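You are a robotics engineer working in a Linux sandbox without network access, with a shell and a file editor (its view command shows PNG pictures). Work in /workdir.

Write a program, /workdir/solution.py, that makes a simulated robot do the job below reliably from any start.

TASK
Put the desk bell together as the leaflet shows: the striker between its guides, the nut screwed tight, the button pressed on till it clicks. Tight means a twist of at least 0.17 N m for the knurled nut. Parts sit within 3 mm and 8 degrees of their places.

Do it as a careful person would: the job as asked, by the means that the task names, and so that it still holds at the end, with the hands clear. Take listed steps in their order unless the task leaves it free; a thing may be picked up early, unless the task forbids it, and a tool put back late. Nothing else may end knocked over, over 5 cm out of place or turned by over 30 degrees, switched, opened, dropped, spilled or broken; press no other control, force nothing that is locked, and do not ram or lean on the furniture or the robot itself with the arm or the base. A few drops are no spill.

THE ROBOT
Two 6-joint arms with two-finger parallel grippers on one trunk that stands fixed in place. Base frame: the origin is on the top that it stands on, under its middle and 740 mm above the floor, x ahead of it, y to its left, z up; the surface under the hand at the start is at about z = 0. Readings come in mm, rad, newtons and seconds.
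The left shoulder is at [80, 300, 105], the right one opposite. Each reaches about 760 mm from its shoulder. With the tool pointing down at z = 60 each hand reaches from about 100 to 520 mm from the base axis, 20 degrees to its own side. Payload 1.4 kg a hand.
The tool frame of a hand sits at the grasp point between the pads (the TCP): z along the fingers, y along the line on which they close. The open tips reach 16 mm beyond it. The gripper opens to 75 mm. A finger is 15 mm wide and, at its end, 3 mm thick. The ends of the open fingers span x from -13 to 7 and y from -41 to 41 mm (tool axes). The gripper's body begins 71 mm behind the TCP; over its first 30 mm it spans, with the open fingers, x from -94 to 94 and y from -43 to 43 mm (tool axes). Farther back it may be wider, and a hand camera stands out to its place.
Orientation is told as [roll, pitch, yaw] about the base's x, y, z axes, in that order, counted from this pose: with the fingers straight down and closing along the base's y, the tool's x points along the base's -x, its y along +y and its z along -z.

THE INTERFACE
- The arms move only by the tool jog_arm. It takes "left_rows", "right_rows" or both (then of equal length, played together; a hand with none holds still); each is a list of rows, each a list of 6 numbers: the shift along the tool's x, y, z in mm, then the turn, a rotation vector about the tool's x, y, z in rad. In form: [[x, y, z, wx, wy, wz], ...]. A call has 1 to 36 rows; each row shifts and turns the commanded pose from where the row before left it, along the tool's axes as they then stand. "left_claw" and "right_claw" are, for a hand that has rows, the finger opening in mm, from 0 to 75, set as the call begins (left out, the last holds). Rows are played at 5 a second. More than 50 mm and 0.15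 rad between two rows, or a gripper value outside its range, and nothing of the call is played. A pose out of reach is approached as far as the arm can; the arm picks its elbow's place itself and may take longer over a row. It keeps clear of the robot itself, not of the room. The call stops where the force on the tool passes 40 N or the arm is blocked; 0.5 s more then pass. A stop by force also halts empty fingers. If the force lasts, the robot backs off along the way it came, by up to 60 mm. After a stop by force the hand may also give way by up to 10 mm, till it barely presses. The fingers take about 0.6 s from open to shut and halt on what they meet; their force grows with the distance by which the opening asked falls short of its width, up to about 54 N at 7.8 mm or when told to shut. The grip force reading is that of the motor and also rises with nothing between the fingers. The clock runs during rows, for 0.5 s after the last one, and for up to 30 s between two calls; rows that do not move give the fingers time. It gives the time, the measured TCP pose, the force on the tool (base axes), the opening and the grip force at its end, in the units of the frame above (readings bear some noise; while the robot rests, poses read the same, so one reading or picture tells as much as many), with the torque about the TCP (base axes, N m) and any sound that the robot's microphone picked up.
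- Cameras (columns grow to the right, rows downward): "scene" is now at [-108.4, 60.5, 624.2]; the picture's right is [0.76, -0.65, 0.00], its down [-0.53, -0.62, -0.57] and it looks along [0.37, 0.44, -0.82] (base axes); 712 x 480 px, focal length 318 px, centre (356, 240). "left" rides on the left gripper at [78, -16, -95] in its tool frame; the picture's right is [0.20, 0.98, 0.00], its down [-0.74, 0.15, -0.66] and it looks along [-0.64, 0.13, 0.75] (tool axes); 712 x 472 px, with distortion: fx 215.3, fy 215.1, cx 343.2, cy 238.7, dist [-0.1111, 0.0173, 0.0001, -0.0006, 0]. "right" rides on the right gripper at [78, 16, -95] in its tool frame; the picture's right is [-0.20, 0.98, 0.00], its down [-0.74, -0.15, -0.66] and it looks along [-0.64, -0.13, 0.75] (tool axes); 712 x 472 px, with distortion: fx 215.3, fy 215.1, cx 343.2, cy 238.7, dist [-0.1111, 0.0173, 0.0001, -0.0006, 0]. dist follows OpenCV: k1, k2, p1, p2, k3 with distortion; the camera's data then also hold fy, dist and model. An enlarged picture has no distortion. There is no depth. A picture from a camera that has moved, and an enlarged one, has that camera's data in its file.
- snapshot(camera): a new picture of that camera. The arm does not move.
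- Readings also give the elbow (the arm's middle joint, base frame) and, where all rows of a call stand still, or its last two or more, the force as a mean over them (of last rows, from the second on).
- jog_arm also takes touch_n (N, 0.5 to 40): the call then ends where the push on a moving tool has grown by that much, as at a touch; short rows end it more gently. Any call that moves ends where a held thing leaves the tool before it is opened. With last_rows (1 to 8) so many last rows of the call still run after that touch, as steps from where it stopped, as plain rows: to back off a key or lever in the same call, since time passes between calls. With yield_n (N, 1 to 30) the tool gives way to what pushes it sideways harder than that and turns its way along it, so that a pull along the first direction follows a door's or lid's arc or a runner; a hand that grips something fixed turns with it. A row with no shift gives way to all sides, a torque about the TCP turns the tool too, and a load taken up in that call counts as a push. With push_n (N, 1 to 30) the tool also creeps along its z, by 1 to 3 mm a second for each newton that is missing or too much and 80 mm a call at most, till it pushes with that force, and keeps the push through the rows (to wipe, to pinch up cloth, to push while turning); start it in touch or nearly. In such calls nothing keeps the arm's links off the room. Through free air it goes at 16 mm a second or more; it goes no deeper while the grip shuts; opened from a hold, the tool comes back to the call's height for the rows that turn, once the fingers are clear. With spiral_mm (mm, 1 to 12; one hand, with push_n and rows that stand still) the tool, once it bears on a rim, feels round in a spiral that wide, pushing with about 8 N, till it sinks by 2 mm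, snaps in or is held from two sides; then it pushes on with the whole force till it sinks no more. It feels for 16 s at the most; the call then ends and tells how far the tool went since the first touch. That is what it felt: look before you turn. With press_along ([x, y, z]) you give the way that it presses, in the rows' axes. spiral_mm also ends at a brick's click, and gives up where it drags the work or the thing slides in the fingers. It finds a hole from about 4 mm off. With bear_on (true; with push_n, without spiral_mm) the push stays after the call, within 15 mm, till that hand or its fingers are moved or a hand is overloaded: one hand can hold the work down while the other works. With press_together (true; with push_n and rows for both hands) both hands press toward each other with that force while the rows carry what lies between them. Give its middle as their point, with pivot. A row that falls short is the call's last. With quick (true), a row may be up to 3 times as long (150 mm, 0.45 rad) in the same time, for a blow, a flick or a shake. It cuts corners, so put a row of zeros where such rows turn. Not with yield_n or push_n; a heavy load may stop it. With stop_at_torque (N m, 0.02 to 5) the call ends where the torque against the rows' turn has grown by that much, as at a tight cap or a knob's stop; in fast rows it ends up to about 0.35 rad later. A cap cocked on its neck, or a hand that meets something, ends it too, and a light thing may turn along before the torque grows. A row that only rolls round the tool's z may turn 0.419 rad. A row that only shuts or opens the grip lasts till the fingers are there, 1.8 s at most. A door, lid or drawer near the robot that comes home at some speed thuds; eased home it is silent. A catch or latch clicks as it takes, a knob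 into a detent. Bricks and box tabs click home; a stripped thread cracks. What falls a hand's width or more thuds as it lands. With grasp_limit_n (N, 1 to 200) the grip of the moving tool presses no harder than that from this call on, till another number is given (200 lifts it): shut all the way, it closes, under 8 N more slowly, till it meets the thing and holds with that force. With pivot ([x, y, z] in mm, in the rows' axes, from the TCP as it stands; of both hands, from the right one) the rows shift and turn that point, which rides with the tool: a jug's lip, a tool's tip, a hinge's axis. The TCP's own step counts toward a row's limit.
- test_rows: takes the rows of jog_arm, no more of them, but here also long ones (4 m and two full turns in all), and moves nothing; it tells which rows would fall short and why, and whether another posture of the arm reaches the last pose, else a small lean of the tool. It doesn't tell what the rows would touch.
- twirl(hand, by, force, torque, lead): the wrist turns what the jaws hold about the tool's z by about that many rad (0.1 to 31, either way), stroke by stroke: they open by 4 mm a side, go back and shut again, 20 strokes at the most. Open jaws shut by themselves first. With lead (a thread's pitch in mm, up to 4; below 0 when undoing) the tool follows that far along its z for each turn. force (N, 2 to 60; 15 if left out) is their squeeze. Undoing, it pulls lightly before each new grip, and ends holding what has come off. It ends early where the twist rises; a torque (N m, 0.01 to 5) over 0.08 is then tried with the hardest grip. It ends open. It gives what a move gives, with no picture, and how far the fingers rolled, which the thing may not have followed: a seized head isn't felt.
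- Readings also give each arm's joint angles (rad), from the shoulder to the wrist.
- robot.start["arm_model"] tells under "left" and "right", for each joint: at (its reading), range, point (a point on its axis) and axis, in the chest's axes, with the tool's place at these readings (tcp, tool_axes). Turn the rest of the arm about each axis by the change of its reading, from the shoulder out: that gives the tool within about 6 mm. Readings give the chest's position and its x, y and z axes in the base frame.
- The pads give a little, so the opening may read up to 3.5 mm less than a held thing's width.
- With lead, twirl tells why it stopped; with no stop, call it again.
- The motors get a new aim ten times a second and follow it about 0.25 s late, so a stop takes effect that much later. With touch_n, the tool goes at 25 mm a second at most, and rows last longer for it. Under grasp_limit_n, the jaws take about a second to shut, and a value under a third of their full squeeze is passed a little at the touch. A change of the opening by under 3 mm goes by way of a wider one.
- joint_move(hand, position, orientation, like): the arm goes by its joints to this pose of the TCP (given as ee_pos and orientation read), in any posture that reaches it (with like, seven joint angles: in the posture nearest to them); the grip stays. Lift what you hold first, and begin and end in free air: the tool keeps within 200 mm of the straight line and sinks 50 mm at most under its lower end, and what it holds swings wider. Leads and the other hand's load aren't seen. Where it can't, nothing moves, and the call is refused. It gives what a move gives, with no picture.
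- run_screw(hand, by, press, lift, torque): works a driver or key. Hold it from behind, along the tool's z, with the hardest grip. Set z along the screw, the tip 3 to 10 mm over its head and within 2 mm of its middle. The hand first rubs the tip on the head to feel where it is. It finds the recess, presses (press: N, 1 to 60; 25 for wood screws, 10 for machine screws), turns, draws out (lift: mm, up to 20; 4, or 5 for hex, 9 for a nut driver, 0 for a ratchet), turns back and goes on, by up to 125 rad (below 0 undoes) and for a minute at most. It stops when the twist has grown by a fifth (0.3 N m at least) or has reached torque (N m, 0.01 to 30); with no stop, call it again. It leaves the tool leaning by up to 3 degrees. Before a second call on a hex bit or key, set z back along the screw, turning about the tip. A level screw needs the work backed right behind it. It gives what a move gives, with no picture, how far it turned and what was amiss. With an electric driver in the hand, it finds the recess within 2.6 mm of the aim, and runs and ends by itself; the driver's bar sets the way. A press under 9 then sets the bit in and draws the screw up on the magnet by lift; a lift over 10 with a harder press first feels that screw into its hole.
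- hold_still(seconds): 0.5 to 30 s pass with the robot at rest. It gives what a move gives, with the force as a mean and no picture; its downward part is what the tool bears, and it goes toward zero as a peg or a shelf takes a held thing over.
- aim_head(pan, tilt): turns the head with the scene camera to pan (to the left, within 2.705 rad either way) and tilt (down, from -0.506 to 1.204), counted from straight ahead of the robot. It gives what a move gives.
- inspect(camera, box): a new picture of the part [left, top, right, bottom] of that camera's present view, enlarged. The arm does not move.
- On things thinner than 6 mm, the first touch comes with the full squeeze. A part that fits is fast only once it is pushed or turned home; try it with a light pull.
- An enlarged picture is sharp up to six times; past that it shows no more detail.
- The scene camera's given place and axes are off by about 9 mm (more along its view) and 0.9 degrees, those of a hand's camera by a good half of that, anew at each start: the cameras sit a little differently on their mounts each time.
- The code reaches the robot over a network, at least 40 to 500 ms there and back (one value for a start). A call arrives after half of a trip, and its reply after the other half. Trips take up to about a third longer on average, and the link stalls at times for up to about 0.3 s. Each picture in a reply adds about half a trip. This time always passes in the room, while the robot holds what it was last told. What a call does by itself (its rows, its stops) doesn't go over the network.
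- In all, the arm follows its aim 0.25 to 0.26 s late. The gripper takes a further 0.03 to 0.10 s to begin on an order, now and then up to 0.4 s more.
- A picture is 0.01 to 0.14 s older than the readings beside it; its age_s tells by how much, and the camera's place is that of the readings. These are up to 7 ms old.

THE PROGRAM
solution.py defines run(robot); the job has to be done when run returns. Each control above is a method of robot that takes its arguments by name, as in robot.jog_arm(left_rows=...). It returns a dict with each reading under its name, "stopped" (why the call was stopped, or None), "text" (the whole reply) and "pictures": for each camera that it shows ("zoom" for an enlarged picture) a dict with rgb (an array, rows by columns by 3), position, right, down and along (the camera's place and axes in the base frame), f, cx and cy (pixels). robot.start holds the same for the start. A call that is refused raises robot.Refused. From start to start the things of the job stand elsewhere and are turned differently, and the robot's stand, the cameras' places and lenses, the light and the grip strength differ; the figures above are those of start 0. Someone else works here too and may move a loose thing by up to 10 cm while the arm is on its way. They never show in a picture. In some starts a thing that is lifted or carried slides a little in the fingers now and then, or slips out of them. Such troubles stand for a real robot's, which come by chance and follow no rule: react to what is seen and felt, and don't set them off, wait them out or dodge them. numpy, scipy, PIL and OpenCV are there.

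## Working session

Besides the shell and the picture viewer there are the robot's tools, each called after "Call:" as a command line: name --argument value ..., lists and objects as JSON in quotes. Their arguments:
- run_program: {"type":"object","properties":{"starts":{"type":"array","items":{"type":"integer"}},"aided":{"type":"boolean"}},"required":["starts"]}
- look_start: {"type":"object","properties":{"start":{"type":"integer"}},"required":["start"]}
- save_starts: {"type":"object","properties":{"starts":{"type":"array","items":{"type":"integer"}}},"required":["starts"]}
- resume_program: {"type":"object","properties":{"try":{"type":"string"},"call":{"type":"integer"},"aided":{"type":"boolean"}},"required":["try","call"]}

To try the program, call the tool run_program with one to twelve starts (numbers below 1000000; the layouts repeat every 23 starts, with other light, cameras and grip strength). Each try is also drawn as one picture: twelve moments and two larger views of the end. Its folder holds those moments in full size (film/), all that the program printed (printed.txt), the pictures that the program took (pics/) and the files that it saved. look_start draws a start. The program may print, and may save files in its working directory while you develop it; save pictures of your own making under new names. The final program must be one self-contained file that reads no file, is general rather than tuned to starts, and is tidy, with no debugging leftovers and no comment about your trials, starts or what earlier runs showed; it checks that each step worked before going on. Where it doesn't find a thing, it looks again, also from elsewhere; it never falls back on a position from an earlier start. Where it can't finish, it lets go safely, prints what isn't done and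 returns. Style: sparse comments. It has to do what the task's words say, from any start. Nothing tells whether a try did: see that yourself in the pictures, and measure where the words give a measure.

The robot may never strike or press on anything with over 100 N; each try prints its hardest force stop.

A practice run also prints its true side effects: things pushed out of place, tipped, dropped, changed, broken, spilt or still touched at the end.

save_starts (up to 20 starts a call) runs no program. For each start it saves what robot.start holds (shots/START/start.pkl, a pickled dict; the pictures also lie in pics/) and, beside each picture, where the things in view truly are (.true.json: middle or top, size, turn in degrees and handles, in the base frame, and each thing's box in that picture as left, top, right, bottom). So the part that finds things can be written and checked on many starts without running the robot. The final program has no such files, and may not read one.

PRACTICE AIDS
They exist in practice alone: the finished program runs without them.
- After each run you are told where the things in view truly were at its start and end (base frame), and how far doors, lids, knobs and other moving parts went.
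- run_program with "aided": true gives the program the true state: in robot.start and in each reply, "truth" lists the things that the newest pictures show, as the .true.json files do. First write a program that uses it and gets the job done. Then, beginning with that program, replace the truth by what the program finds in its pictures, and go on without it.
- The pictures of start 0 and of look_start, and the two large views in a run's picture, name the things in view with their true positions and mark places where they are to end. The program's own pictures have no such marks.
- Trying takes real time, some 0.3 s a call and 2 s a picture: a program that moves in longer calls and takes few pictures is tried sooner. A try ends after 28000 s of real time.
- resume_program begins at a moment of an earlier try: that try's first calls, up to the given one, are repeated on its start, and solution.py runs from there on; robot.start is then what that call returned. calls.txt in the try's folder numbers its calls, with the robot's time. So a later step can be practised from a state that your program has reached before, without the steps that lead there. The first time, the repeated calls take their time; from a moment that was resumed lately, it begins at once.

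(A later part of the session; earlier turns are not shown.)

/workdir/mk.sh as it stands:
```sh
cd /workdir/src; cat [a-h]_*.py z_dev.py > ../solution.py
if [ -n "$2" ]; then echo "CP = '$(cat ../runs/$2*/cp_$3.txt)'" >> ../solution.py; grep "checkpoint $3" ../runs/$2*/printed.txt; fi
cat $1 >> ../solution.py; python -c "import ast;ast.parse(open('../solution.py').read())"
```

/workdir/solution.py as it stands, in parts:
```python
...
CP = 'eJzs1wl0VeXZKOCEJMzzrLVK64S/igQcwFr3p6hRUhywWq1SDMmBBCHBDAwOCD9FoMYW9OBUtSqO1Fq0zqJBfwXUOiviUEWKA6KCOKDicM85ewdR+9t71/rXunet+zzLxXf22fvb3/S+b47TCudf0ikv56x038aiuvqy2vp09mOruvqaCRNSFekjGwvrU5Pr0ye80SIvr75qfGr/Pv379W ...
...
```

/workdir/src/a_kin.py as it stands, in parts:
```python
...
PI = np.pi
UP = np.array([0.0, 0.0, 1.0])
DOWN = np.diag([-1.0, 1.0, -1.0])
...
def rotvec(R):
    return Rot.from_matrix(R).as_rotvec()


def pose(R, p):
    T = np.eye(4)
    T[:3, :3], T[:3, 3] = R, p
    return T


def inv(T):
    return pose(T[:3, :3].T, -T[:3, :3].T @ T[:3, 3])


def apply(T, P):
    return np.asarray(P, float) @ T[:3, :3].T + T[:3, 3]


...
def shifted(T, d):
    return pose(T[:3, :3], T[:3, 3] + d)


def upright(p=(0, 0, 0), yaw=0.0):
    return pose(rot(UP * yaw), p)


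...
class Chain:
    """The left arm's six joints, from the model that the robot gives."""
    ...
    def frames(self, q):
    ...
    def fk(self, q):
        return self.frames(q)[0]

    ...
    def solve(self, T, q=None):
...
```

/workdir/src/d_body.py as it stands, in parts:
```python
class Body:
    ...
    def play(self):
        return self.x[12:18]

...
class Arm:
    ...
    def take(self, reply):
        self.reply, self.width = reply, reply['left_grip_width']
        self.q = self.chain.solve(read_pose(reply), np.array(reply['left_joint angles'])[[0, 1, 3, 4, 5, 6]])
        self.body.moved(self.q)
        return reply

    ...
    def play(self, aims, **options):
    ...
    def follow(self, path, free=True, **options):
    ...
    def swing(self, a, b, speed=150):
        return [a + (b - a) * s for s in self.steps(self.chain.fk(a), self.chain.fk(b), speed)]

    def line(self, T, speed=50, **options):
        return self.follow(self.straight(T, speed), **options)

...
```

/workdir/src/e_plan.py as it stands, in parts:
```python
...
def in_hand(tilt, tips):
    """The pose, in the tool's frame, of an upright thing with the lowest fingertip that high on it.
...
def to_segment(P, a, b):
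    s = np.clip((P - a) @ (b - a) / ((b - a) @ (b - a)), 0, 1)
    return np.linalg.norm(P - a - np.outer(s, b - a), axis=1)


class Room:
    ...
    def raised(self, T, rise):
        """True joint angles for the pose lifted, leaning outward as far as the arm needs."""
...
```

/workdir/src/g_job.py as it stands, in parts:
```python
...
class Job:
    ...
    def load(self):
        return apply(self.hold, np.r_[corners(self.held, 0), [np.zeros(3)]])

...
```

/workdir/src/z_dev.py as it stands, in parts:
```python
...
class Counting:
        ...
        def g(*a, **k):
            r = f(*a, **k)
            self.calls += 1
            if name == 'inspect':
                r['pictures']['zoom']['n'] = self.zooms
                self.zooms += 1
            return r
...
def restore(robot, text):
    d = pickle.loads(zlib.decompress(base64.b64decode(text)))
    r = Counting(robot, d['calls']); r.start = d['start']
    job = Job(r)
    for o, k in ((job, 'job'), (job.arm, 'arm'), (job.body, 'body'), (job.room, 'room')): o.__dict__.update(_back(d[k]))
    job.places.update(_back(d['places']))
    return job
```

View /workdir/tmp/a.png

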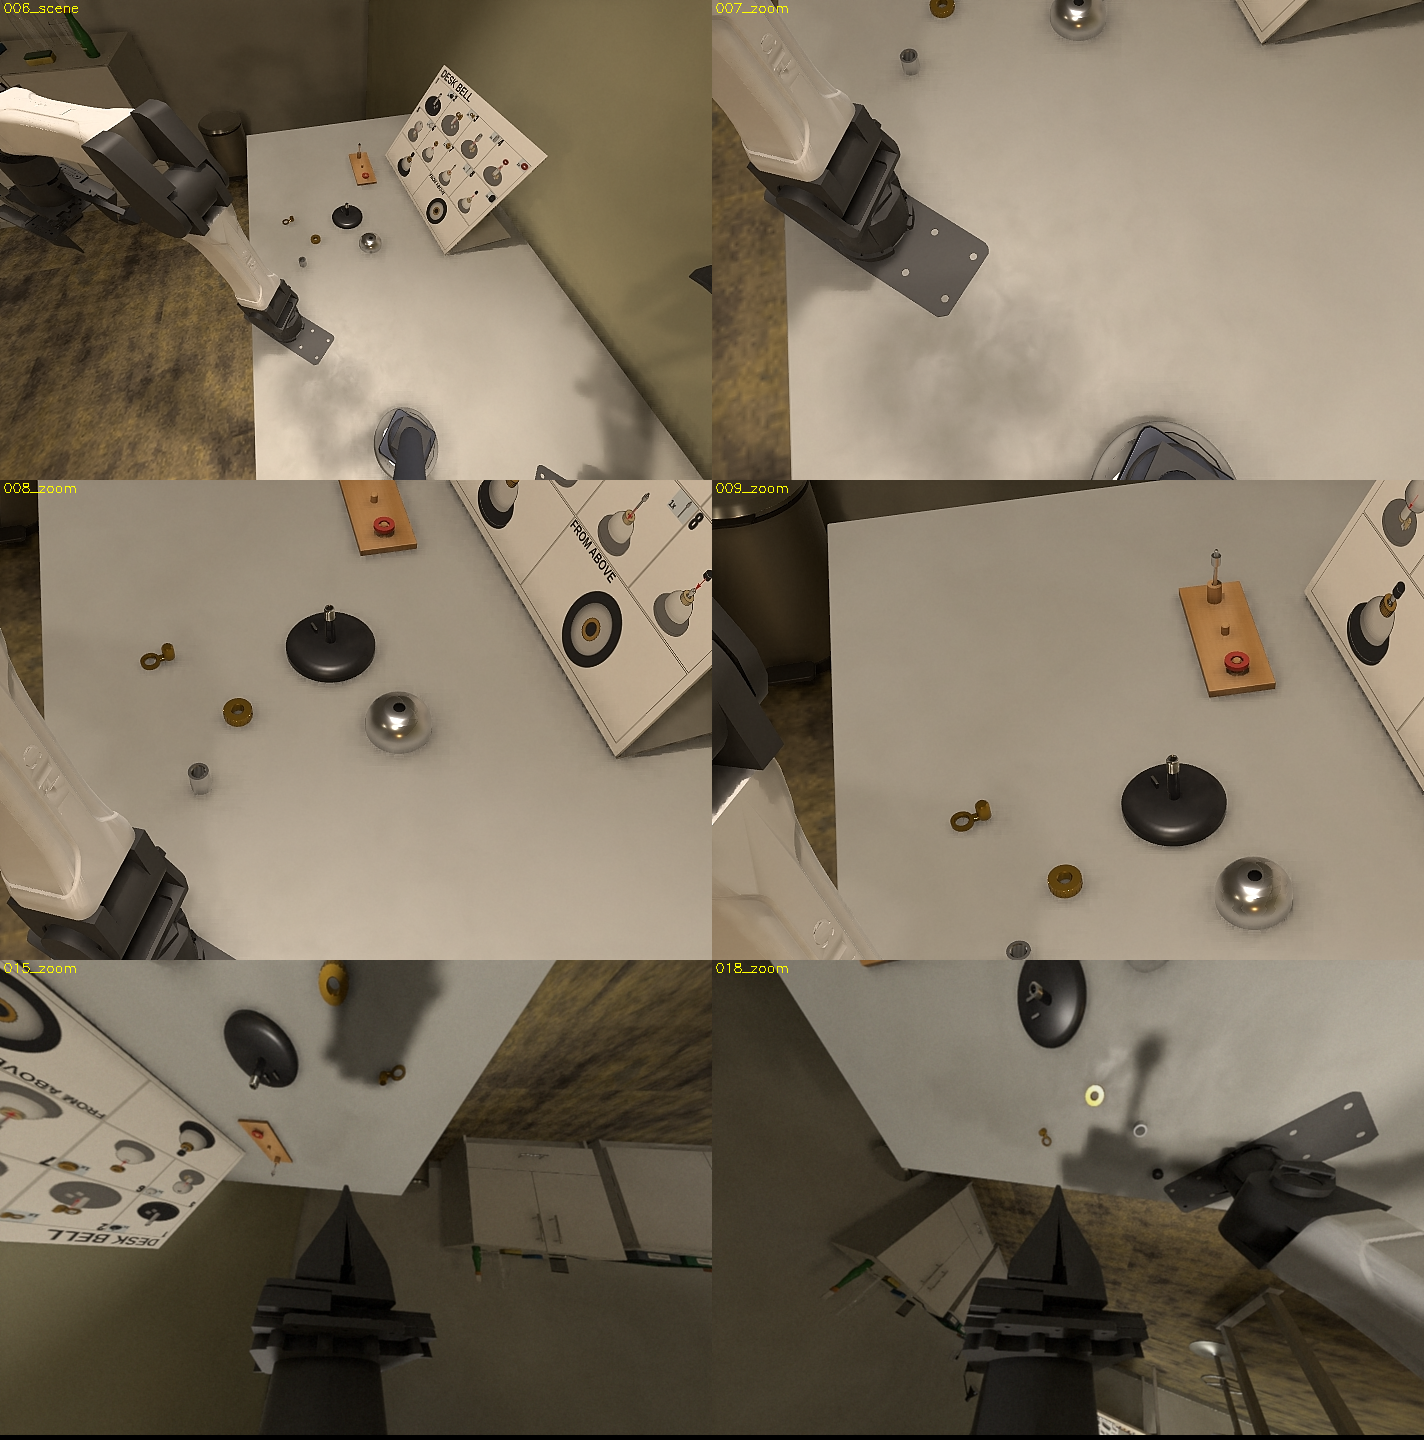

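```bash
cd /workdir && cat > src/t4.py <<'EOF'
def bands(arm, tag):
    a = arm.aim.copy()
    out = []
    for s in (1, -1):
        arm.play([a - s * 0.08, a - s * 0.08, a - s * 0.04, a])
        out.append((arm.aim - arm.q) * 1000)
    print(tag, np.round(out[0]), np.round(out[1]), 'mid', np.round((out[0] + out[1]) / 2))
def jm(arm, q):
    T = arm.chain.fk(q)
    t = arm.reply['time']
    r = arm.take(arm.robot.joint_move(hand='left', position=T[:3, 3].tolist(), orientation=Rot.from_matrix(T[:3, :3] @ DOWN).as_euler('xyz').tolist(), like=np.insert(q, 2, 0).tolist()))
    arm.aim = q.copy()
    print('jm', r['time'] - t, r['stopped'], np.round((arm.aim - arm.q) * 1000), [l for l in r['text'].split('\n') if not l.startswith(('left', 'right', 'chest', 'head'))])
def run(robot):
    job = restore(robot, CP)
    arm = job.arm
    arm.line(shifted(arm.tool, [-60, 0, 70]))
    bands(arm, 'before')
    jm(arm, arm.q)
    bands(arm, 'after same')
    jm(arm, arm.q + 0.1 * np.array([1, -1, -1, 1, 1, 1]))
    bands(arm, 'after other')
    T = arm.tool
    T = job.chain.fk(job.room.raised(pose(T[:3, :3], [260, 250, 40]), 0))
    arm.line(T)
    print(arm.line(shifted(T, -60 * UP), touch_n=8), arm.heard)
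    print('lag', arm.aim - arm.q)
    arm.line(shifted(arm.tool, 70 * UP))
    bands(arm, 'after stop')
    jm(arm, arm.q)
    bands(arm, 'after resync')
    arm.line(shifted(arm.tool, 20 * UP))
    A = arm.aim.copy()
    D = inv(job.chain.fk(A))[:3, :3] @ np.array([45., 0, 0])
    r = arm.take(arm.robot.jog_arm(left_rows=[np.r_[D, 0, 0, 0].tolist()] * 9))
    print(r['text'])
    r = arm.take(arm.robot.jog_arm(left_rows=[np.r_[-D, 0, 0, 0].tolist()] * 9))
    print(r['text'])
    bands(arm, 'after out of reach')
EOF
sh mk.sh t4.py 014 gong; cat tmp/t.py
```

```text
checkpoint gong after call 165
import pickle,json,time
exec(open('/workdir/solution.py').read())
class R: pass
r=R(); r.start=pickle.load(open('/workdir/shots/0/start.pkl','rb'))
tr=[t for c in ('scene','left') for t in json.load(open(f'/workdir/shots/0/pics/000_{c}.true.json'))['things']]
job=Job(r); from_truth(job,tr)
print(job.room.to_leaflet(np.array([[376,316,0],[563,111,100],[563-70,111+70,0],[563+70,111-70,250],[563+70,111-70,0],[563-70,111+70,250.]])))
print(job.chain.weight(job.chain.q0))
for p in ORDER:
    t=time.time(); c=job.choose(p); print(p.name,c and (c[0],c[1].tilt,c[1].width,job.chain.rough(c[2]),job.chain.rough(job.bell_stance(c[1])[1])),time.time()-t)
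```

Call:
resume_program --try "014_start0" --call 165

```text
start 0: the program crashed; ended at 231 s after 7 calls; force stops 0; side effects: none; picture: runs/021_start0/film.png
truly, at the start (base frame, mm): bell foot middle [376.0, 316.0, 28.0], turned -31.0 degrees; bell striker middle [333.0, 417.0, 8.0], turned 178.0 degrees; bell spacer middle [422.0, 439.0, 11.0], turned 176.0 degrees; fibre washer middle [515.0, 464.0, 16.0], turned -131.0 degrees; bell gong middle [199.0, 180.0, 14.0], turned 120.0 degrees; bell plunger middle [581.0, 539.0, 36.0], turned -131.0 degrees; knurled nut middle [257.0, 392.0, 5.0], turned -163.0 degrees; bell button middle [155.0, 297.0, 6.0], turned 129.0 degrees; bell leaflet middle [563.0, 111.0, 133.0], turned -135.0 degrees; bell parts board middle [548.0, 502.0, 13.0], turned -131.0 degrees
truly, at the end (base frame, mm): bell foot middle [374.0, 316.0, 28.0], turned -31.0 degrees; bell striker middle [380.0, 313.0, 20.0], turned -32.0 degrees; bell spacer middle [374.0, 317.0, 28.0], turned -88.0 degrees; fibre washer middle [375.0, 317.0, 41.0], turned 103.0 degrees; bell gong middle [374.0, 316.0, 31.0], turned -87.0 degrees; bell plunger middle [581.0, 540.0, 36.0], turned -131.0 degrees; knurled nut middle [257.0, 392.0, 5.0], turned -163.0 degrees; bell button middle [155.0, 297.0, 6.0], turned 129.0 degrees; bell leaflet middle [563.0, 111.0, 133.0], turned -135.0 degrees; bell parts board middle [548.0, 502.0, 13.0], turned -131.0 degrees
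before [13. 15. 21. 13. 25. 24.] [ -7. -10. -22. -29. -22. -19.] mid [ 3.  3. -0. -8.  1.  2.]
jm 0.8000000000000114 None [-3. -0. -0.  1.  3.  3.] ['time: 227.9']
after same [10. 17.  6. 25. 21. 22.] [ -8.  -8. -23. -26. -25. -19.] mid [ 1.  4. -8. -0. -2.  2.]
Traceback (most recent call last):
  File "solution.py", line 1085, in run
    jm(arm, arm.q + 0.1 * np.array([1, -1, -1, 1, 1, 1]))
    ~~^^^^^^^^^^^^^^^^^^^^^^^^^^^^^^^^^^^^^^^^^^^^^^^^^^^
  File "solution.py", line 1075, in jm
    r = arm.take(arm.robot.joint_move(hand='left', position=T[:3, 3].tolist(), orientation=Rot.from_matrix(T[:3, :3] @ DOWN).as_euler('xyz').tolist(), like=np.insert(q, 2, 0).tolist()))
                 ~~~~~~~~~~~~~~~~~~~~^^^^^^^^^^^^^^^^^^^^^^^^^^^^^^^^^^^^^^^^^^^^^^^^^^^^^^^^^^^^^^^^^^^^^^^^^^^^^^^^^^^^^^^^^^^^^^^^^^^^^^^^^^^^^^^^^^^^^^^^^^^^^^^^^^^^^^^^^^^^^^^^^^^
  File "solution.py", line 1003, in g
    r = f(*a, **k)
Refused: it found no way there; nothing moved
```

```bash
cd /workdir && grep -v '^right\|^chest\|^head' runs/021*/printed.txt | cut -c1-400
```

```text
before [13. 15. 21. 13. 25. 24.] [ -7. -10. -22. -29. -22. -19.] mid [ 3.  3. -0. -8.  1.  2.]
jm 0.8000000000000114 None [-3. -0. -0.  1.  3.  3.] ['time: 227.9']
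after same [10. 17.  6. 25. 21. 22.] [ -8.  -8. -23. -26. -25. -19.] mid [ 1.  4. -8. -0. -2.  2.]
Traceback (most recent call last):
  File "solution.py", line 1085, in run
    jm(arm, arm.q + 0.1 * np.array([1, -1, -1, 1, 1, 1]))
    ~~^^^^^^^^^^^^^^^^^^^^^^^^^^^^^^^^^^^^^^^^^^^^^^^^^^^
  File "solution.py", line 1075, in jm
    r = arm.take(arm.robot.joint_move(hand='left', position=T[:3, 3].tolist(), orientation=Rot.from_matrix(T[:3, :3] @ DOWN).as_euler('xyz').tolist(), like=np.insert(q, 2, 0).tolist()))
                 ~~~~~~~~~~~~~~~~~~~~^^^^^^^^^^^^^^^^^^^^^^^^^^^^^^^^^^^^^^^^^^^^^^^^^^^^^^^^^^^^^^^^^^^^^^^^^^^^^^^^^^^^^^^^^^^^^^^^^^^^^^^^^^^^^^^^^^^^^^^^^^^^^^^^^^^^^^^^^^^^^^^^^^^
  File "solution.py", line 1003, in g
    r = f(*a, **k)
Refused: it found no way there; nothing moved
```

```bash
cd /workdir && python - <<'EOF'
s=open('src/t4.py').read()
s=s.replace("def jm(arm, q):","def jm(arm, q):\n    try: jm2(arm, q)\n    except arm.robot.Refused as e: print('refused', e, arm.chain.fk(q)[:3, 3])\ndef jm2(arm, q):")
s=s.replace("    print('lag', arm.aim - arm.q)\n","    print('lag', arm.aim - arm.q)\n    jm(arm, arm.q)\n")
open('src/t4.py','w').write(s)
EOF
sh mk.sh t4.py 014 gong
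```

```text
checkpoint gong after call 165
```

Call:
resume_program --try "014_start0" --call 165

```text
start 0: the program ran to its end; ended at 256 s after 23 calls; force stops 0; side effects: none; picture: runs/022_start0/film.png
truly, at the start (base frame, mm): bell foot middle [376.0, 316.0, 28.0], turned -31.0 degrees; bell striker middle [333.0, 417.0, 8.0], turned 178.0 degrees; bell spacer middle [422.0, 439.0, 11.0], turned 176.0 degrees; fibre washer middle [515.0, 464.0, 16.0], turned -131.0 degrees; bell gong middle [199.0, 180.0, 14.0], turned 120.0 degrees; bell plunger middle [581.0, 539.0, 36.0], turned -131.0 degrees; knurled nut middle [257.0, 392.0, 5.0], turned -163.0 degrees; bell button middle [155.0, 297.0, 6.0], turned 129.0 degrees; bell leaflet middle [563.0, 111.0, 133.0], turned -135.0 degrees; bell parts board middle [548.0, 502.0, 13.0], turned -131.0 degrees
truly, at the end (base frame, mm): bell foot middle [374.0, 316.0, 28.0], turned -31.0 degrees; bell spacer middle [374.0, 317.0, 28.0], turned -88.0 degrees; fibre washer middle [375.0, 317.0, 41.0], turned 103.0 degrees; bell gong middle [374.0, 316.0, 31.0], turned -87.0 degrees; bell plunger middle [581.0, 540.0, 36.0], turned -131.0 degrees; knurled nut middle [257.0, 392.0, 5.0], turned -163.0 degrees; bell button middle [155.0, 297.0, 6.0], turned 129.0 degrees; bell leaflet middle [563.0, 111.0, 133.0], turned -135.0 degrees; bell parts board middle [548.0, 502.0, 13.0], turned -131.0 degrees
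e force on the tool changed by as much as was asked; the commanded pose now lies on the row's line, as far along as the tool got
lag [0. 0. 0. 0. 0. 0.]
jm 0.8000000000000114 None [ 3. -0. -0.  1.  3.  2.] ['time: 241.9']
after stop [22.  4. 14. 26. 27. 31.] [-11. -10.  -7.  -8.  -8.  -1.] mid [ 5. -3.  4.  9.  9. 15.]
jm 0.9000000000000057 None [ 3. -1.  0. -1.  0. -0.] ['time: 247.3']
after resync [ 7.  5. 13. 31. 25. 20.] [-19. -17.  -2.   7.  -7. -13.] mid [-6. -6.  5. 19.  9.  4.]
time: 252.0
left_ee_pos: [297.5, 247.1, 93.5]
left_orientation: [-0.157, 0.33, 2.084]
left_wrist_force: [-2.8, 1.0, -2.0]
left_ft_torque: [-0.04, 0.07, -0.06]
left_grip_width: 68.3
left_gripper_force: 0.0
left_joint angles: [-0.101, -0.478, 0.0, 2.423, 0.915, 1.337, 2.042]
left_elbow: [-41.0, 289.9, 339.0]
left hand out of reach, approached as far as the arm can: row 2 (row 2: joint 6 at its end (1 is at the shoulder); short by 23.0 mm and 0.0 rad)
right_ee_pos: [304.9, -248.1, 301.7]
right_orientation: [0.346, -0.995, -0.19]
right_wrist_force: [0.9, 0.3, -0.2]
right_ft_torque: [-0.02, 0.05, 0.03]
right_grip_width: 75.1
right_gripper_force: 0.1
right_joint angles: [0.131, -0.646, 0.0, 1.84, 0.918, 1.497, 0.173]
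right_elbow: [-77.9, -318.2, 315.9]
left joints allow a turn about the tool's z of: [4.363, 0.0]
chest position: [-0.2, 0.1, 104.9]
chest axes: [[1.0, 0.0, 0.0], [0.0, 1.0, 0.0], [0.0, 0.0, 1.0]]
head pan, tilt: [0.866, 0.958]
time: 253.1
left_ee_pos: [247.7, 249.4, 112.2]
left_orientation: [-0.239, 0.351, 2.068]
left_wrist_force: [1.9, -2.6, 0.9]
left_ft_torque: [0.03, -0.09, 0.07]
left_grip_width: 68.3
left_gripper_force: 0.0
left_joint angles: [-0.147, -0.794, 0.0, 2.494, 1.089, 1.335, 2.007]
left_elbow: [-106.0, 275.1, 290.0]
left hand out of reach, approached as far as the arm can: row 2 (row 2: the arm would meet the robot's body; short by 20.0 mm and 0.0 rad)
right_ee_pos: [304.9, -248.0, 301.7]
right_orientation: [0.346, -0.995, -0.19]
right_wrist_force: [0.2, -0.1, -0.1]
right_ft_torque: [0.0, -0.02, 0.0]
right_grip_width: 75.1
right_gripper_force: 0.0
right_joint angles: [0.131, -0.646, 0.0, 1.84, 0.918, 1.497, 0.173]
right_elbow: [-77.9, -318.2, 315.9]
left joints allow a turn about the tool's z of: [4.538, 0.0]
chest position: [-0.2, 0.1, 104.9]
chest axes: [[1.0, 0.0, 0.0], [0.0, 1.0, 0.0], [0.0, 0.0, 1.0]]
head pan, tilt: [0.866, 0.958]
after out of reach [ 19.  -4.  -5. -13.  16.  36.] [ 21.  -7.  -8. -14.  13.  34.] mid [ 20.  -5.  -6. -14.  14.  35.]
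```

```bash
cd /workdir && grep -v '^right\|^chest\|^head' runs/022*/printed.txt | cut -c1-400 | head -22; cat runs/022*/calls.txt | tail -9
```

```text
before [10. 13. 24. 12. 25. 22.] [-12.  -8. -25. -27. -24. -22.] mid [-1.  3. -0. -7.  0.  0.]
jm 0.8000000000000114 None [-0. -1.  1.  1.  3.  4.] ['time: 227.9']
after same [15. 16.  7. 26. 25. 22.] [ -9.  -6. -27. -23. -24. -16.] mid [  3.   5. -10.   1.   0.   3.]
refused it found no way there; nothing moved [285.39 310.01 183.34]
after other [13. 22.  9. 19. 22. 20.] [ -1. -20.  -8. -30. -24. -10.] mid [ 6.  1.  1. -5. -1.  5.]
False time: 241.1
left_ee_pos: [255.3, 251.4, 27.7]
left_orientation: [-0.327, 0.398, 2.051]
left_wrist_force: [-1.8, -0.4, 0.5]
left_ft_torque: [-0.01, 0.0, 0.01]
left_grip_width: 68.3
left_gripper_force: 0.0
left_joint angles: [-0.166, -0.826, 0.0, 2.883, 0.637, 1.316, 2.009]
left_elbow: [-111.1, 270.9, 284.1]
left joints allow a turn about the tool's z of: [2.094, 0.0]
stopped in row 4 (left hand): the force on the tool changed by as much as was asked; the commanded pose now lies on the row's line, as far along as the tool got
lag [0. 0. 0. 0. 0. 0.]
jm 0.8000000000000114 None [ 3. -0. -0.  1.  3.  2.] ['time: 241.9']
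after stop [22.  4. 14. 26. 27. 31.] [-11. -10.  -7.  -8.  -8.  -1.] mid [ 5. -3.  4.  9.  9. 15.]
jm 0.9000000000000057 None [ 3. -1.  0. -1.  0. -0.] ['time: 247.3']
after resync [ 7.  5. 13. 31. 25. 20.] [-19. -17.  -2.   7.  -7. -13.] mid [-6. -6.  5. 19.  9.  4.]
time: 252.0
179 246.4 s jog_arm
180 247.3 s joint_move
181 248.9 s jog_arm
182 249.8 s jog_arm
183 251.0 s jog_arm
184 252.0 s jog_arm
185 253.1 s jog_arm
186 254.7 s jog_arm
187 255.6 s jog_arm
```

```bash
cd /workdir && cat > src/t4.py <<'EOF'
import re
def run(robot):
    job = Job(Counting(robot))
    arm, chain = job.arm, job.chain
    def at(az, r, z, tilt, yaw):
        return upright(np.r_[chain.base + r * np.array([np.cos(az), np.sin(az)]), z], az + PI + yaw) @ inv(in_hand(tilt, 0))
    arm.follow(arm.swing(arm.links, chain.solve(at(0.3, 300, 120, 0, 0))), left_claw=35.0)
    out = []
    for az in (0.3,):
      for z in (0, 30, 60, 100):
        for tilt in (-0.3, 0, 0.3):
            line = []
            for yaw in (-1.9, -1.57, -1, -0.5, 0, 0.5, 1, 1.57, 1.9):
                Ts = [chain.fk(arm.aim), at(az, 280, z, tilt, yaw / 2), at(az, 280, z, tilt, yaw)] + [at(az, r, z, tilt, yaw) for r in np.arange(250, 20, -10)]
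                rows = [np.r_[D[:3, 3], rotvec(D[:3, :3])].tolist() for D in (inv(a) @ b for a, b in zip(Ts, Ts[1:]))]
                r = robot.test_rows(left_rows=rows)
                if not out: print(r)
                m = re.search(r'row (\d+): ([^;]*); short by ([\d.]+)', r['text'])
                k = int(m.group(1)) if m else 0
                rr = 250 - 10 * (k - 3) + (float(m.group(3)) if m else 0)
                out.append((az, z, tilt, yaw, rr, r['text']))
                line.append('%4.0f%s' % (rr, 'B' if m and 'body' in m.group(2) else m.group(2)[6] if m and 'joint' in m.group(2) else '?'))
            print(z, tilt, *line)
    pickle.dump(out, open('reach.pkl', 'wb'))
EOF
sh mk.sh t4.py
```

```text
(no output)
```

Call:
run_program --starts '[0]'

```text
start 0: the program ran to its end; ended at 16 s after 109 calls; force stops 0; side effects: none; picture: runs/023_start0/film.png
truly, at the start (base frame, mm): bell foot middle [376.0, 316.0, 28.0], turned -31.0 degrees; bell striker middle [333.0, 417.0, 8.0], turned 178.0 degrees; bell spacer middle [422.0, 439.0, 11.0], turned 176.0 degrees; fibre washer middle [515.0, 464.0, 16.0], turned -131.0 degrees; bell gong middle [199.0, 180.0, 14.0], turned 120.0 degrees; bell plunger middle [581.0, 539.0, 36.0], turned -131.0 degrees; knurled nut middle [257.0, 392.0, 5.0], turned -163.0 degrees; bell button middle [155.0, 297.0, 6.0], turned 129.0 degrees; bell leaflet middle [563.0, 111.0, 133.0], turned -135.0 degrees; bell parts board middle [548.0, 502.0, 13.0], turned -131.0 degrees
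truly, at the end (base frame, mm): bell foot middle [376.0, 316.0, 28.0], turned -31.0 degrees; bell striker middle [333.0, 417.0, 8.0], turned 178.0 degrees; bell spacer middle [422.0, 439.0, 11.0], turned 176.0 degrees; fibre washer middle [515.0, 464.0, 16.0], turned -131.0 degrees; bell gong middle [199.0, 180.0, 14.0], turned 120.0 degrees; bell plunger middle [581.0, 539.0, 36.0], turned -131.0 degrees; knurled nut middle [257.0, 392.0, 5.0], turned -163.0 degrees; bell button middle [155.0, 297.0, 6.0], turned 129.0 degrees; bell parts board middle [548.0, 502.0, 13.0], turned -131.0 degrees; bell leaflet middle [563.0, 111.0, 133.0], turned -135.0 degrees
{'stopped': None, 'text': "left hand would fall short: row 18, 19, 20, 21, 22, 23, 24, 25 (row 18: the arm would meet the robot's body; short by 9.0 mm and 0.0 rad; no clear posture reaches the last pose from here)", 'left hand would fall short': "row 18, 19, 20, 21, 22, 23, 24, 25 (row 18: the arm would meet the robot's body; short by 9.0 mm and 0.0 rad; no clear posture reaches the last pose from here)", 'pictures': {}}
0 -0.3  109B   99B  106B  134B  130B   84B   81B  107B  135B
0 0  116B  106B  101B  160B  165B  112B  104B  112B  118B
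0 0.3  119B  112B  115B  181B  200B  126B  121B  112B  118B
30 -0.3  116B  106B   97B  117B  115B   68B   91B  108B  119B
30 0  120B  111B  107B  152B  157B   88B  106B  112B  121B
30 0.3  116B  114B  122B  174B  196B  108B  121B  112B  115B
60 -0.3  110B   99B   88B   99B   98B   77B   91B  100B  112B
60 0  110B  101B  100B  127B  132B   86B  101B  104B  110B
60 0.3  106B  104B  112B  158B  179B   99B  111B  104B  105B
100 -0.3  1044   914  2764  2794  2804  2794  2764   914  1044
100 0  1014   894   90B   85B   88B   85B   91B   914  1014
100 0.3  1404  1104   92B   87B  121B   85B   91B  1114  1404
```

```bash
cd /workdir && python - <<'EOF'
s=open('src/t4.py').read()
s=s.replace("for az in (0.3,):","for az in (0.3, -0.9):").replace("for z in (0, 30, 60, 100):","for z in ((0, 15, 30, 55) if az > 0 else (0,)):").replace("for tilt in (-0.3, 0, 0.3):","for tilt in (-0.62, -0.5, -0.38, -0.25, -0.12):").replace("(-1.9, -1.57, -1, -0.5, 0, 0.5, 1, 1.57, 1.9)","(-1.4, -1.2, -1, -0.8, -0.6, -0.3, 0, 0.3, 0.5, 0.7, 0.9, 1.1, 1.3)").replace("if not out: print(r)","").replace("print(z, tilt, *line)","print(az, '%3d %5.2f' % (z, tilt), *line)")
open('src/t4.py','w').write(s)
EOF
sh mk.sh t4.py
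```

```text
(no output)
```

Call:
run_program --starts '[0]'

```text
start 0: the program ran to its end; ended at 44 s after 326 calls; force stops 0; side effects: none; picture: runs/024_start0/film.png
truly, at the start (base frame, mm): bell foot middle [376.0, 316.0, 28.0], turned -31.0 degrees; bell striker middle [333.0, 417.0, 8.0], turned 178.0 degrees; bell spacer middle [422.0, 439.0, 11.0], turned 176.0 degrees; fibre washer middle [515.0, 464.0, 16.0], turned -131.0 degrees; bell gong middle [199.0, 180.0, 14.0], turned 120.0 degrees; bell plunger middle [581.0, 539.0, 36.0], turned -131.0 degrees; knurled nut middle [257.0, 392.0, 5.0], turned -163.0 degrees; bell button middle [155.0, 297.0, 6.0], turned 129.0 degrees; bell leaflet middle [563.0, 111.0, 133.0], turned -135.0 degrees; bell parts board middle [548.0, 502.0, 13.0], turned -131.0 degrees
truly, at the end (base frame, mm): bell foot middle [376.0, 316.0, 28.0], turned -31.0 degrees; bell striker middle [333.0, 417.0, 8.0], turned 178.0 degrees; bell spacer middle [422.0, 439.0, 11.0], turned 176.0 degrees; fibre washer middle [515.0, 464.0, 16.0], turned -131.0 degrees; bell gong middle [199.0, 180.0, 14.0], turned 120.0 degrees; bell plunger middle [581.0, 539.0, 36.0], turned -131.0 degrees; knurled nut middle [257.0, 392.0, 5.0], turned -163.0 degrees; bell button middle [155.0, 297.0, 6.0], turned 129.0 degrees; bell parts board middle [548.0, 502.0, 13.0], turned -131.0 degrees; bell leaflet middle [563.0, 111.0, 133.0], turned -135.0 degrees
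0.3   0 -0.62   95B  101B  104B  104B  2774  2864  2914  2864  2844  2764   74B   82B   91B
0.3   0 -0.50   88B   99B  107B  114B  113B  111B  105B   89B   74B   66B   72B   81B   91B
0.3   0 -0.38   94B   92B  109B  120B  125B  126B  120B   98B   80B   67B   71B   80B   90B
0.3   0 -0.25   99B   93B  104B  124B  135B  141B  135B  109B   87B   68B   78B   89B   98B
0.3   0 -0.12  103B  100B   95B  124B  144B  152B  150B  121B  101B   82B   91B   99B  105B
0.3  15 -0.62   92B   97B  2844  2944  2994  3034  3024  3034  2984  2974  2874  2754   86B
0.3  15 -0.50   94B   95B  102B  107B  107B  105B  100B   87B   71B   61B   67B   79B   87B
0.3  15 -0.38  100B   92B  104B  114B  118B  118B  112B   93B   75B   65B   77B   87B   95B
0.3  15 -0.25  104B   97B  101B  119B  130B  137B  130B  104B   80B   73B   84B   93B  101B
0.3  15 -0.12  108B  105B  100B  121B  141B  150B  146B  114B   87B   85B   95B  101B  107B
0.3  30 -0.62  2764  2904  3024  3074  3084  3084  3144  3144  3074  3104  3074  3024  2904
0.3  30 -0.50   97B   88B   95B  100B  100B  2734  2754   77B   65B   67B   75B   85B   92B
0.3  30 -0.38  101B   94B   97B  108B  110B  110B  106B   87B   65B   72B   82B   91B   98B
0.3  30 -0.25  105B   98B   97B  113B  120B  126B  121B   96B   70B   77B   86B   96B  103B
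0.3  30 -0.12  108B  105B  100B  115B  134B  144B  140B  105B   77B   87B   96B  102B  107B
0.3  55 -0.62  3024  3064  3064  3084  3134  3144  3134  3134  3134  3124  3114  3064  3064
0.3  55 -0.50   95B  2804  2844  2914  2954  2974  2974  2984  2964  2954  2884  2864   92B
0.3  55 -0.38   97B   91B   87B   90B   97B   99B   95B   70B   74B   78B   85B   91B   96B
0.3  55 -0.25   99B   94B   90B   86B   99B  107B  104B   74B   76B   82B   87B   94B   99B
0.3  55 -0.12  102B  100B   96B   97B  114B  121B  118B   75B   81B   88B   95B   99B  102B
-0.9   0 -0.62  146B  127B  120B  113B  2804  2874  2894  2864  2814  2764   66B   64B   70B
-0.9   0 -0.50  134B  127B  121B  115B  112B  111B  105B   89B   77B   73B   69B   67B   80B
-0.9   0 -0.38  132B  126B  123B  120B  125B  125B  119B   97B   80B   75B   71B   79B   90B
-0.9   0 -0.25  131B  126B  124B  124B  134B  138B  134B  108B   86B   78B   78B   89B   98B
-0.9   0 -0.12  129B  125B  124B  124B  142B  152B  150B  119B  100B   83B   91B   98B  104B
```

```bash
cd /workdir && cat > tmp/reach.py <<'EOF'
import pickle,json,time,glob
src=''.join(open(f).read() for f in sorted(glob.glob('/workdir/src/[a-e]_*.py')))
exec(src)
from scipy.optimize import least_squares
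np.set_printoptions(precision=1,suppress=True,linewidth=200)
chain=Chain(pickle.load(open('/workdir/shots/0/start.pkl','rb')))
D=[d for r in ('023','024') for d in pickle.load(open(glob.glob(f'/workdir/runs/{r}*/reach.pkl')[0],'rb')) if 'body' in d[5].split(';')[0] and d[0]>0]
def at(az, r, z, tilt, yaw):
    return upright(np.r_[chain.base + r * np.array([np.cos(az), np.sin(az)]), z], az + PI + yaw) @ inv(in_hand(tilt, 0))
S=[]
for az,z,tilt,yaw,rr,_ in D:
    T=at(az,rr,z,tilt,yaw); q=chain.solve(T); S.append((T,chain.frames(q)[2],q))
print(len(S), S[0][1], S[0][2])
def box(x0,x1,y0,y1,z0,z1,n=(6,5,4)):
    return np.array([(x,y,z) for x in np.linspace(x0,x1,n[0]) for y in np.linspace(y0,y1,n[1]) for z in np.linspace(z0,z1,n[2])])
base=np.r_[chain.base,0]
def gaps(p):
    H=np.r_[box(-94,p[0],-p[1],p[1],-71,-140),box(45,p[2],-p[3],p[4],-p[5],-p[6],(3,3,3))]
    out=[]
    for T,j,q in S:
        P=apply(T,H)
        out.append([(to_segment(P,base,base+p[7]*UP)-p[8]).min(),(to_segment(P,j[1],j[2])-p[9]).min()])
    return np.array(out)
p0=np.array([10,45,98,38,6,74,120,100,48,36.])
print(np.percentile(gaps(p0).min(1),[0,10,50,90,100]))
f=least_squares(lambda p:np.r_[gaps(p).min(1),0.1*(p-p0)],p0,loss='soft_l1',f_scale=3,diff_step=0.02)
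print(f.x); g=gaps(f.x); print(np.percentile(g.min(1),[0,10,50,90,100]))
for d,gg,s in zip(D,g,S):
    if abs(gg.min())>6: print(d[:5],gg,s[2])
EOF
python tmp/reach.py
```

```text
296 [[ 59.8 300.1  64. ]
 [ 76.9 289.8 104.9]
 [-25.9 351.8 340. ]
 [170.7 233.1 235.5]
 [194.5 218.7 156.5]
 [161.5 249.3 128.6]] [ 0.5 -0.5  2.7  1.1  1.8 -1. ]
[-21.7 -11.7   5.   17.3  35. ]
[  1.7  31.2  88.7  21.2 -19.7 133.6 133.6 125.2  78.   61.6]
[-11.4  -4.2  -0.1   4.2  17.5]
(0.3, 0, -0.3, -1.9, 109.0) [-6. -7.] [ 0.5 -0.5  2.7  1.1  1.8 -1. ]
(0.3, 0, -0.3, -1.57, 99.0) [-6.8 -6.3] [ 0.5 -0.4  2.7  1.1  1.8 -0.8]
(0.3, 0, -0.3, 1.9, 135.0) [18.6 16.5] [-1.  -0.4  2.7  1.   1.3  1.2]
(0.3, 0, 0, -1, 101.0) [-9.2 -6.3] [-0.  -0.5  2.6  1.   1.6 -0.7]
(0.3, 0, 0.3, -1, 115.0) [-8.4 -9.4] [-0.4 -0.7  2.7  1.   1.3 -1.1]
(0.3, 30, 0.3, -0.5, 174.0) [-6.7  2.8] [-0.3 -0.5  2.5  0.9  1.4 -0.5]
(0.3, 30, 0.3, 0.5, 108.0) [-11.   -7.3] [-0.3 -0.8  2.6  1.1  1.7  0.5]
(0.3, 60, -0.3, 0.5, 77.0) [13.7 10.9] [-0.6 -0.3  2.4  1.4  1.5  0.2]
(0.3, 60, -0.3, 1, 91.0) [ 8.5 11.9] [-0.8 -0.3  2.4  1.3  1.4  0.5]
(0.3, 60, 0.3, 0.5, 99.0) [-11.4  -1.8] [-0.2 -0.8  2.5  1.2  1.7  0.5]
(0.3, 100, 0, -1, 90.0) [11.  21.5] [ 0.  -0.6  2.3  1.5  1.6 -0.7]
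(0.3, 100, 0, 0.5, 85.0) [17.5 27.7] [-0.5 -0.6  2.3  1.5  1.6  0.3]
(0.3, 100, 0, 1, 91.0) [11.7 22.1] [-0.6 -0.6  2.3  1.5  1.6  0.7]
(0.3, 0, -0.62, 0.9, 74.0) [13.6 11.4] [-0.9  0.1  2.5  1.1  1.4  0.3]
(0.3, 0, -0.62, 1.1, 82.0) [11.2 14. ] [-1.   0.1  2.5  1.1  1.3  0.3]
(0.3, 0, -0.62, 1.3, 91.0) [ 8.8 12.2] [-1.1  0.1  2.5  1.1  1.3  0.4]
(0.3, 0, -0.25, 0.7, 68.0) [-6.5 -6.5] [-0.7 -0.3  2.6  1.1  1.5  0.3]
(0.3, 0, -0.12, -1, 95.0) [-11.3  -3.2] [ 0.1 -0.4  2.6  1.   1.6 -0.6]
(0.3, 55, -0.38, 0.5, 74.0) [14.8  7.9] [-0.6 -0.2  2.4  1.4  1.5  0.2]
(0.3, 55, -0.38, 0.7, 78.0) [11.5 12.8] [-0.7 -0.2  2.4  1.4  1.5  0.3]
(0.3, 55, -0.38, 0.9, 85.0) [10.1 11.5] [-0.8 -0.2  2.4  1.4  1.4  0.4]
(0.3, 55, -0.38, 1.1, 91.0) [7.4 9.3] [-0.9 -0.3  2.4  1.3  1.4  0.5]
(0.3, 55, -0.25, -0.8, 86.0) [ 7.4 -6. ] [ 0.1 -0.3  2.4  1.3  1.7 -0.4]
(0.3, 55, -0.25, 0.5, 76.0) [8.6 8.7] [-0.6 -0.3  2.4  1.3  1.5  0.2]
(0.3, 55, -0.25, 0.7, 82.0) [ 7.3 10.7] [-0.7 -0.3  2.4  1.3  1.5  0.3]
```

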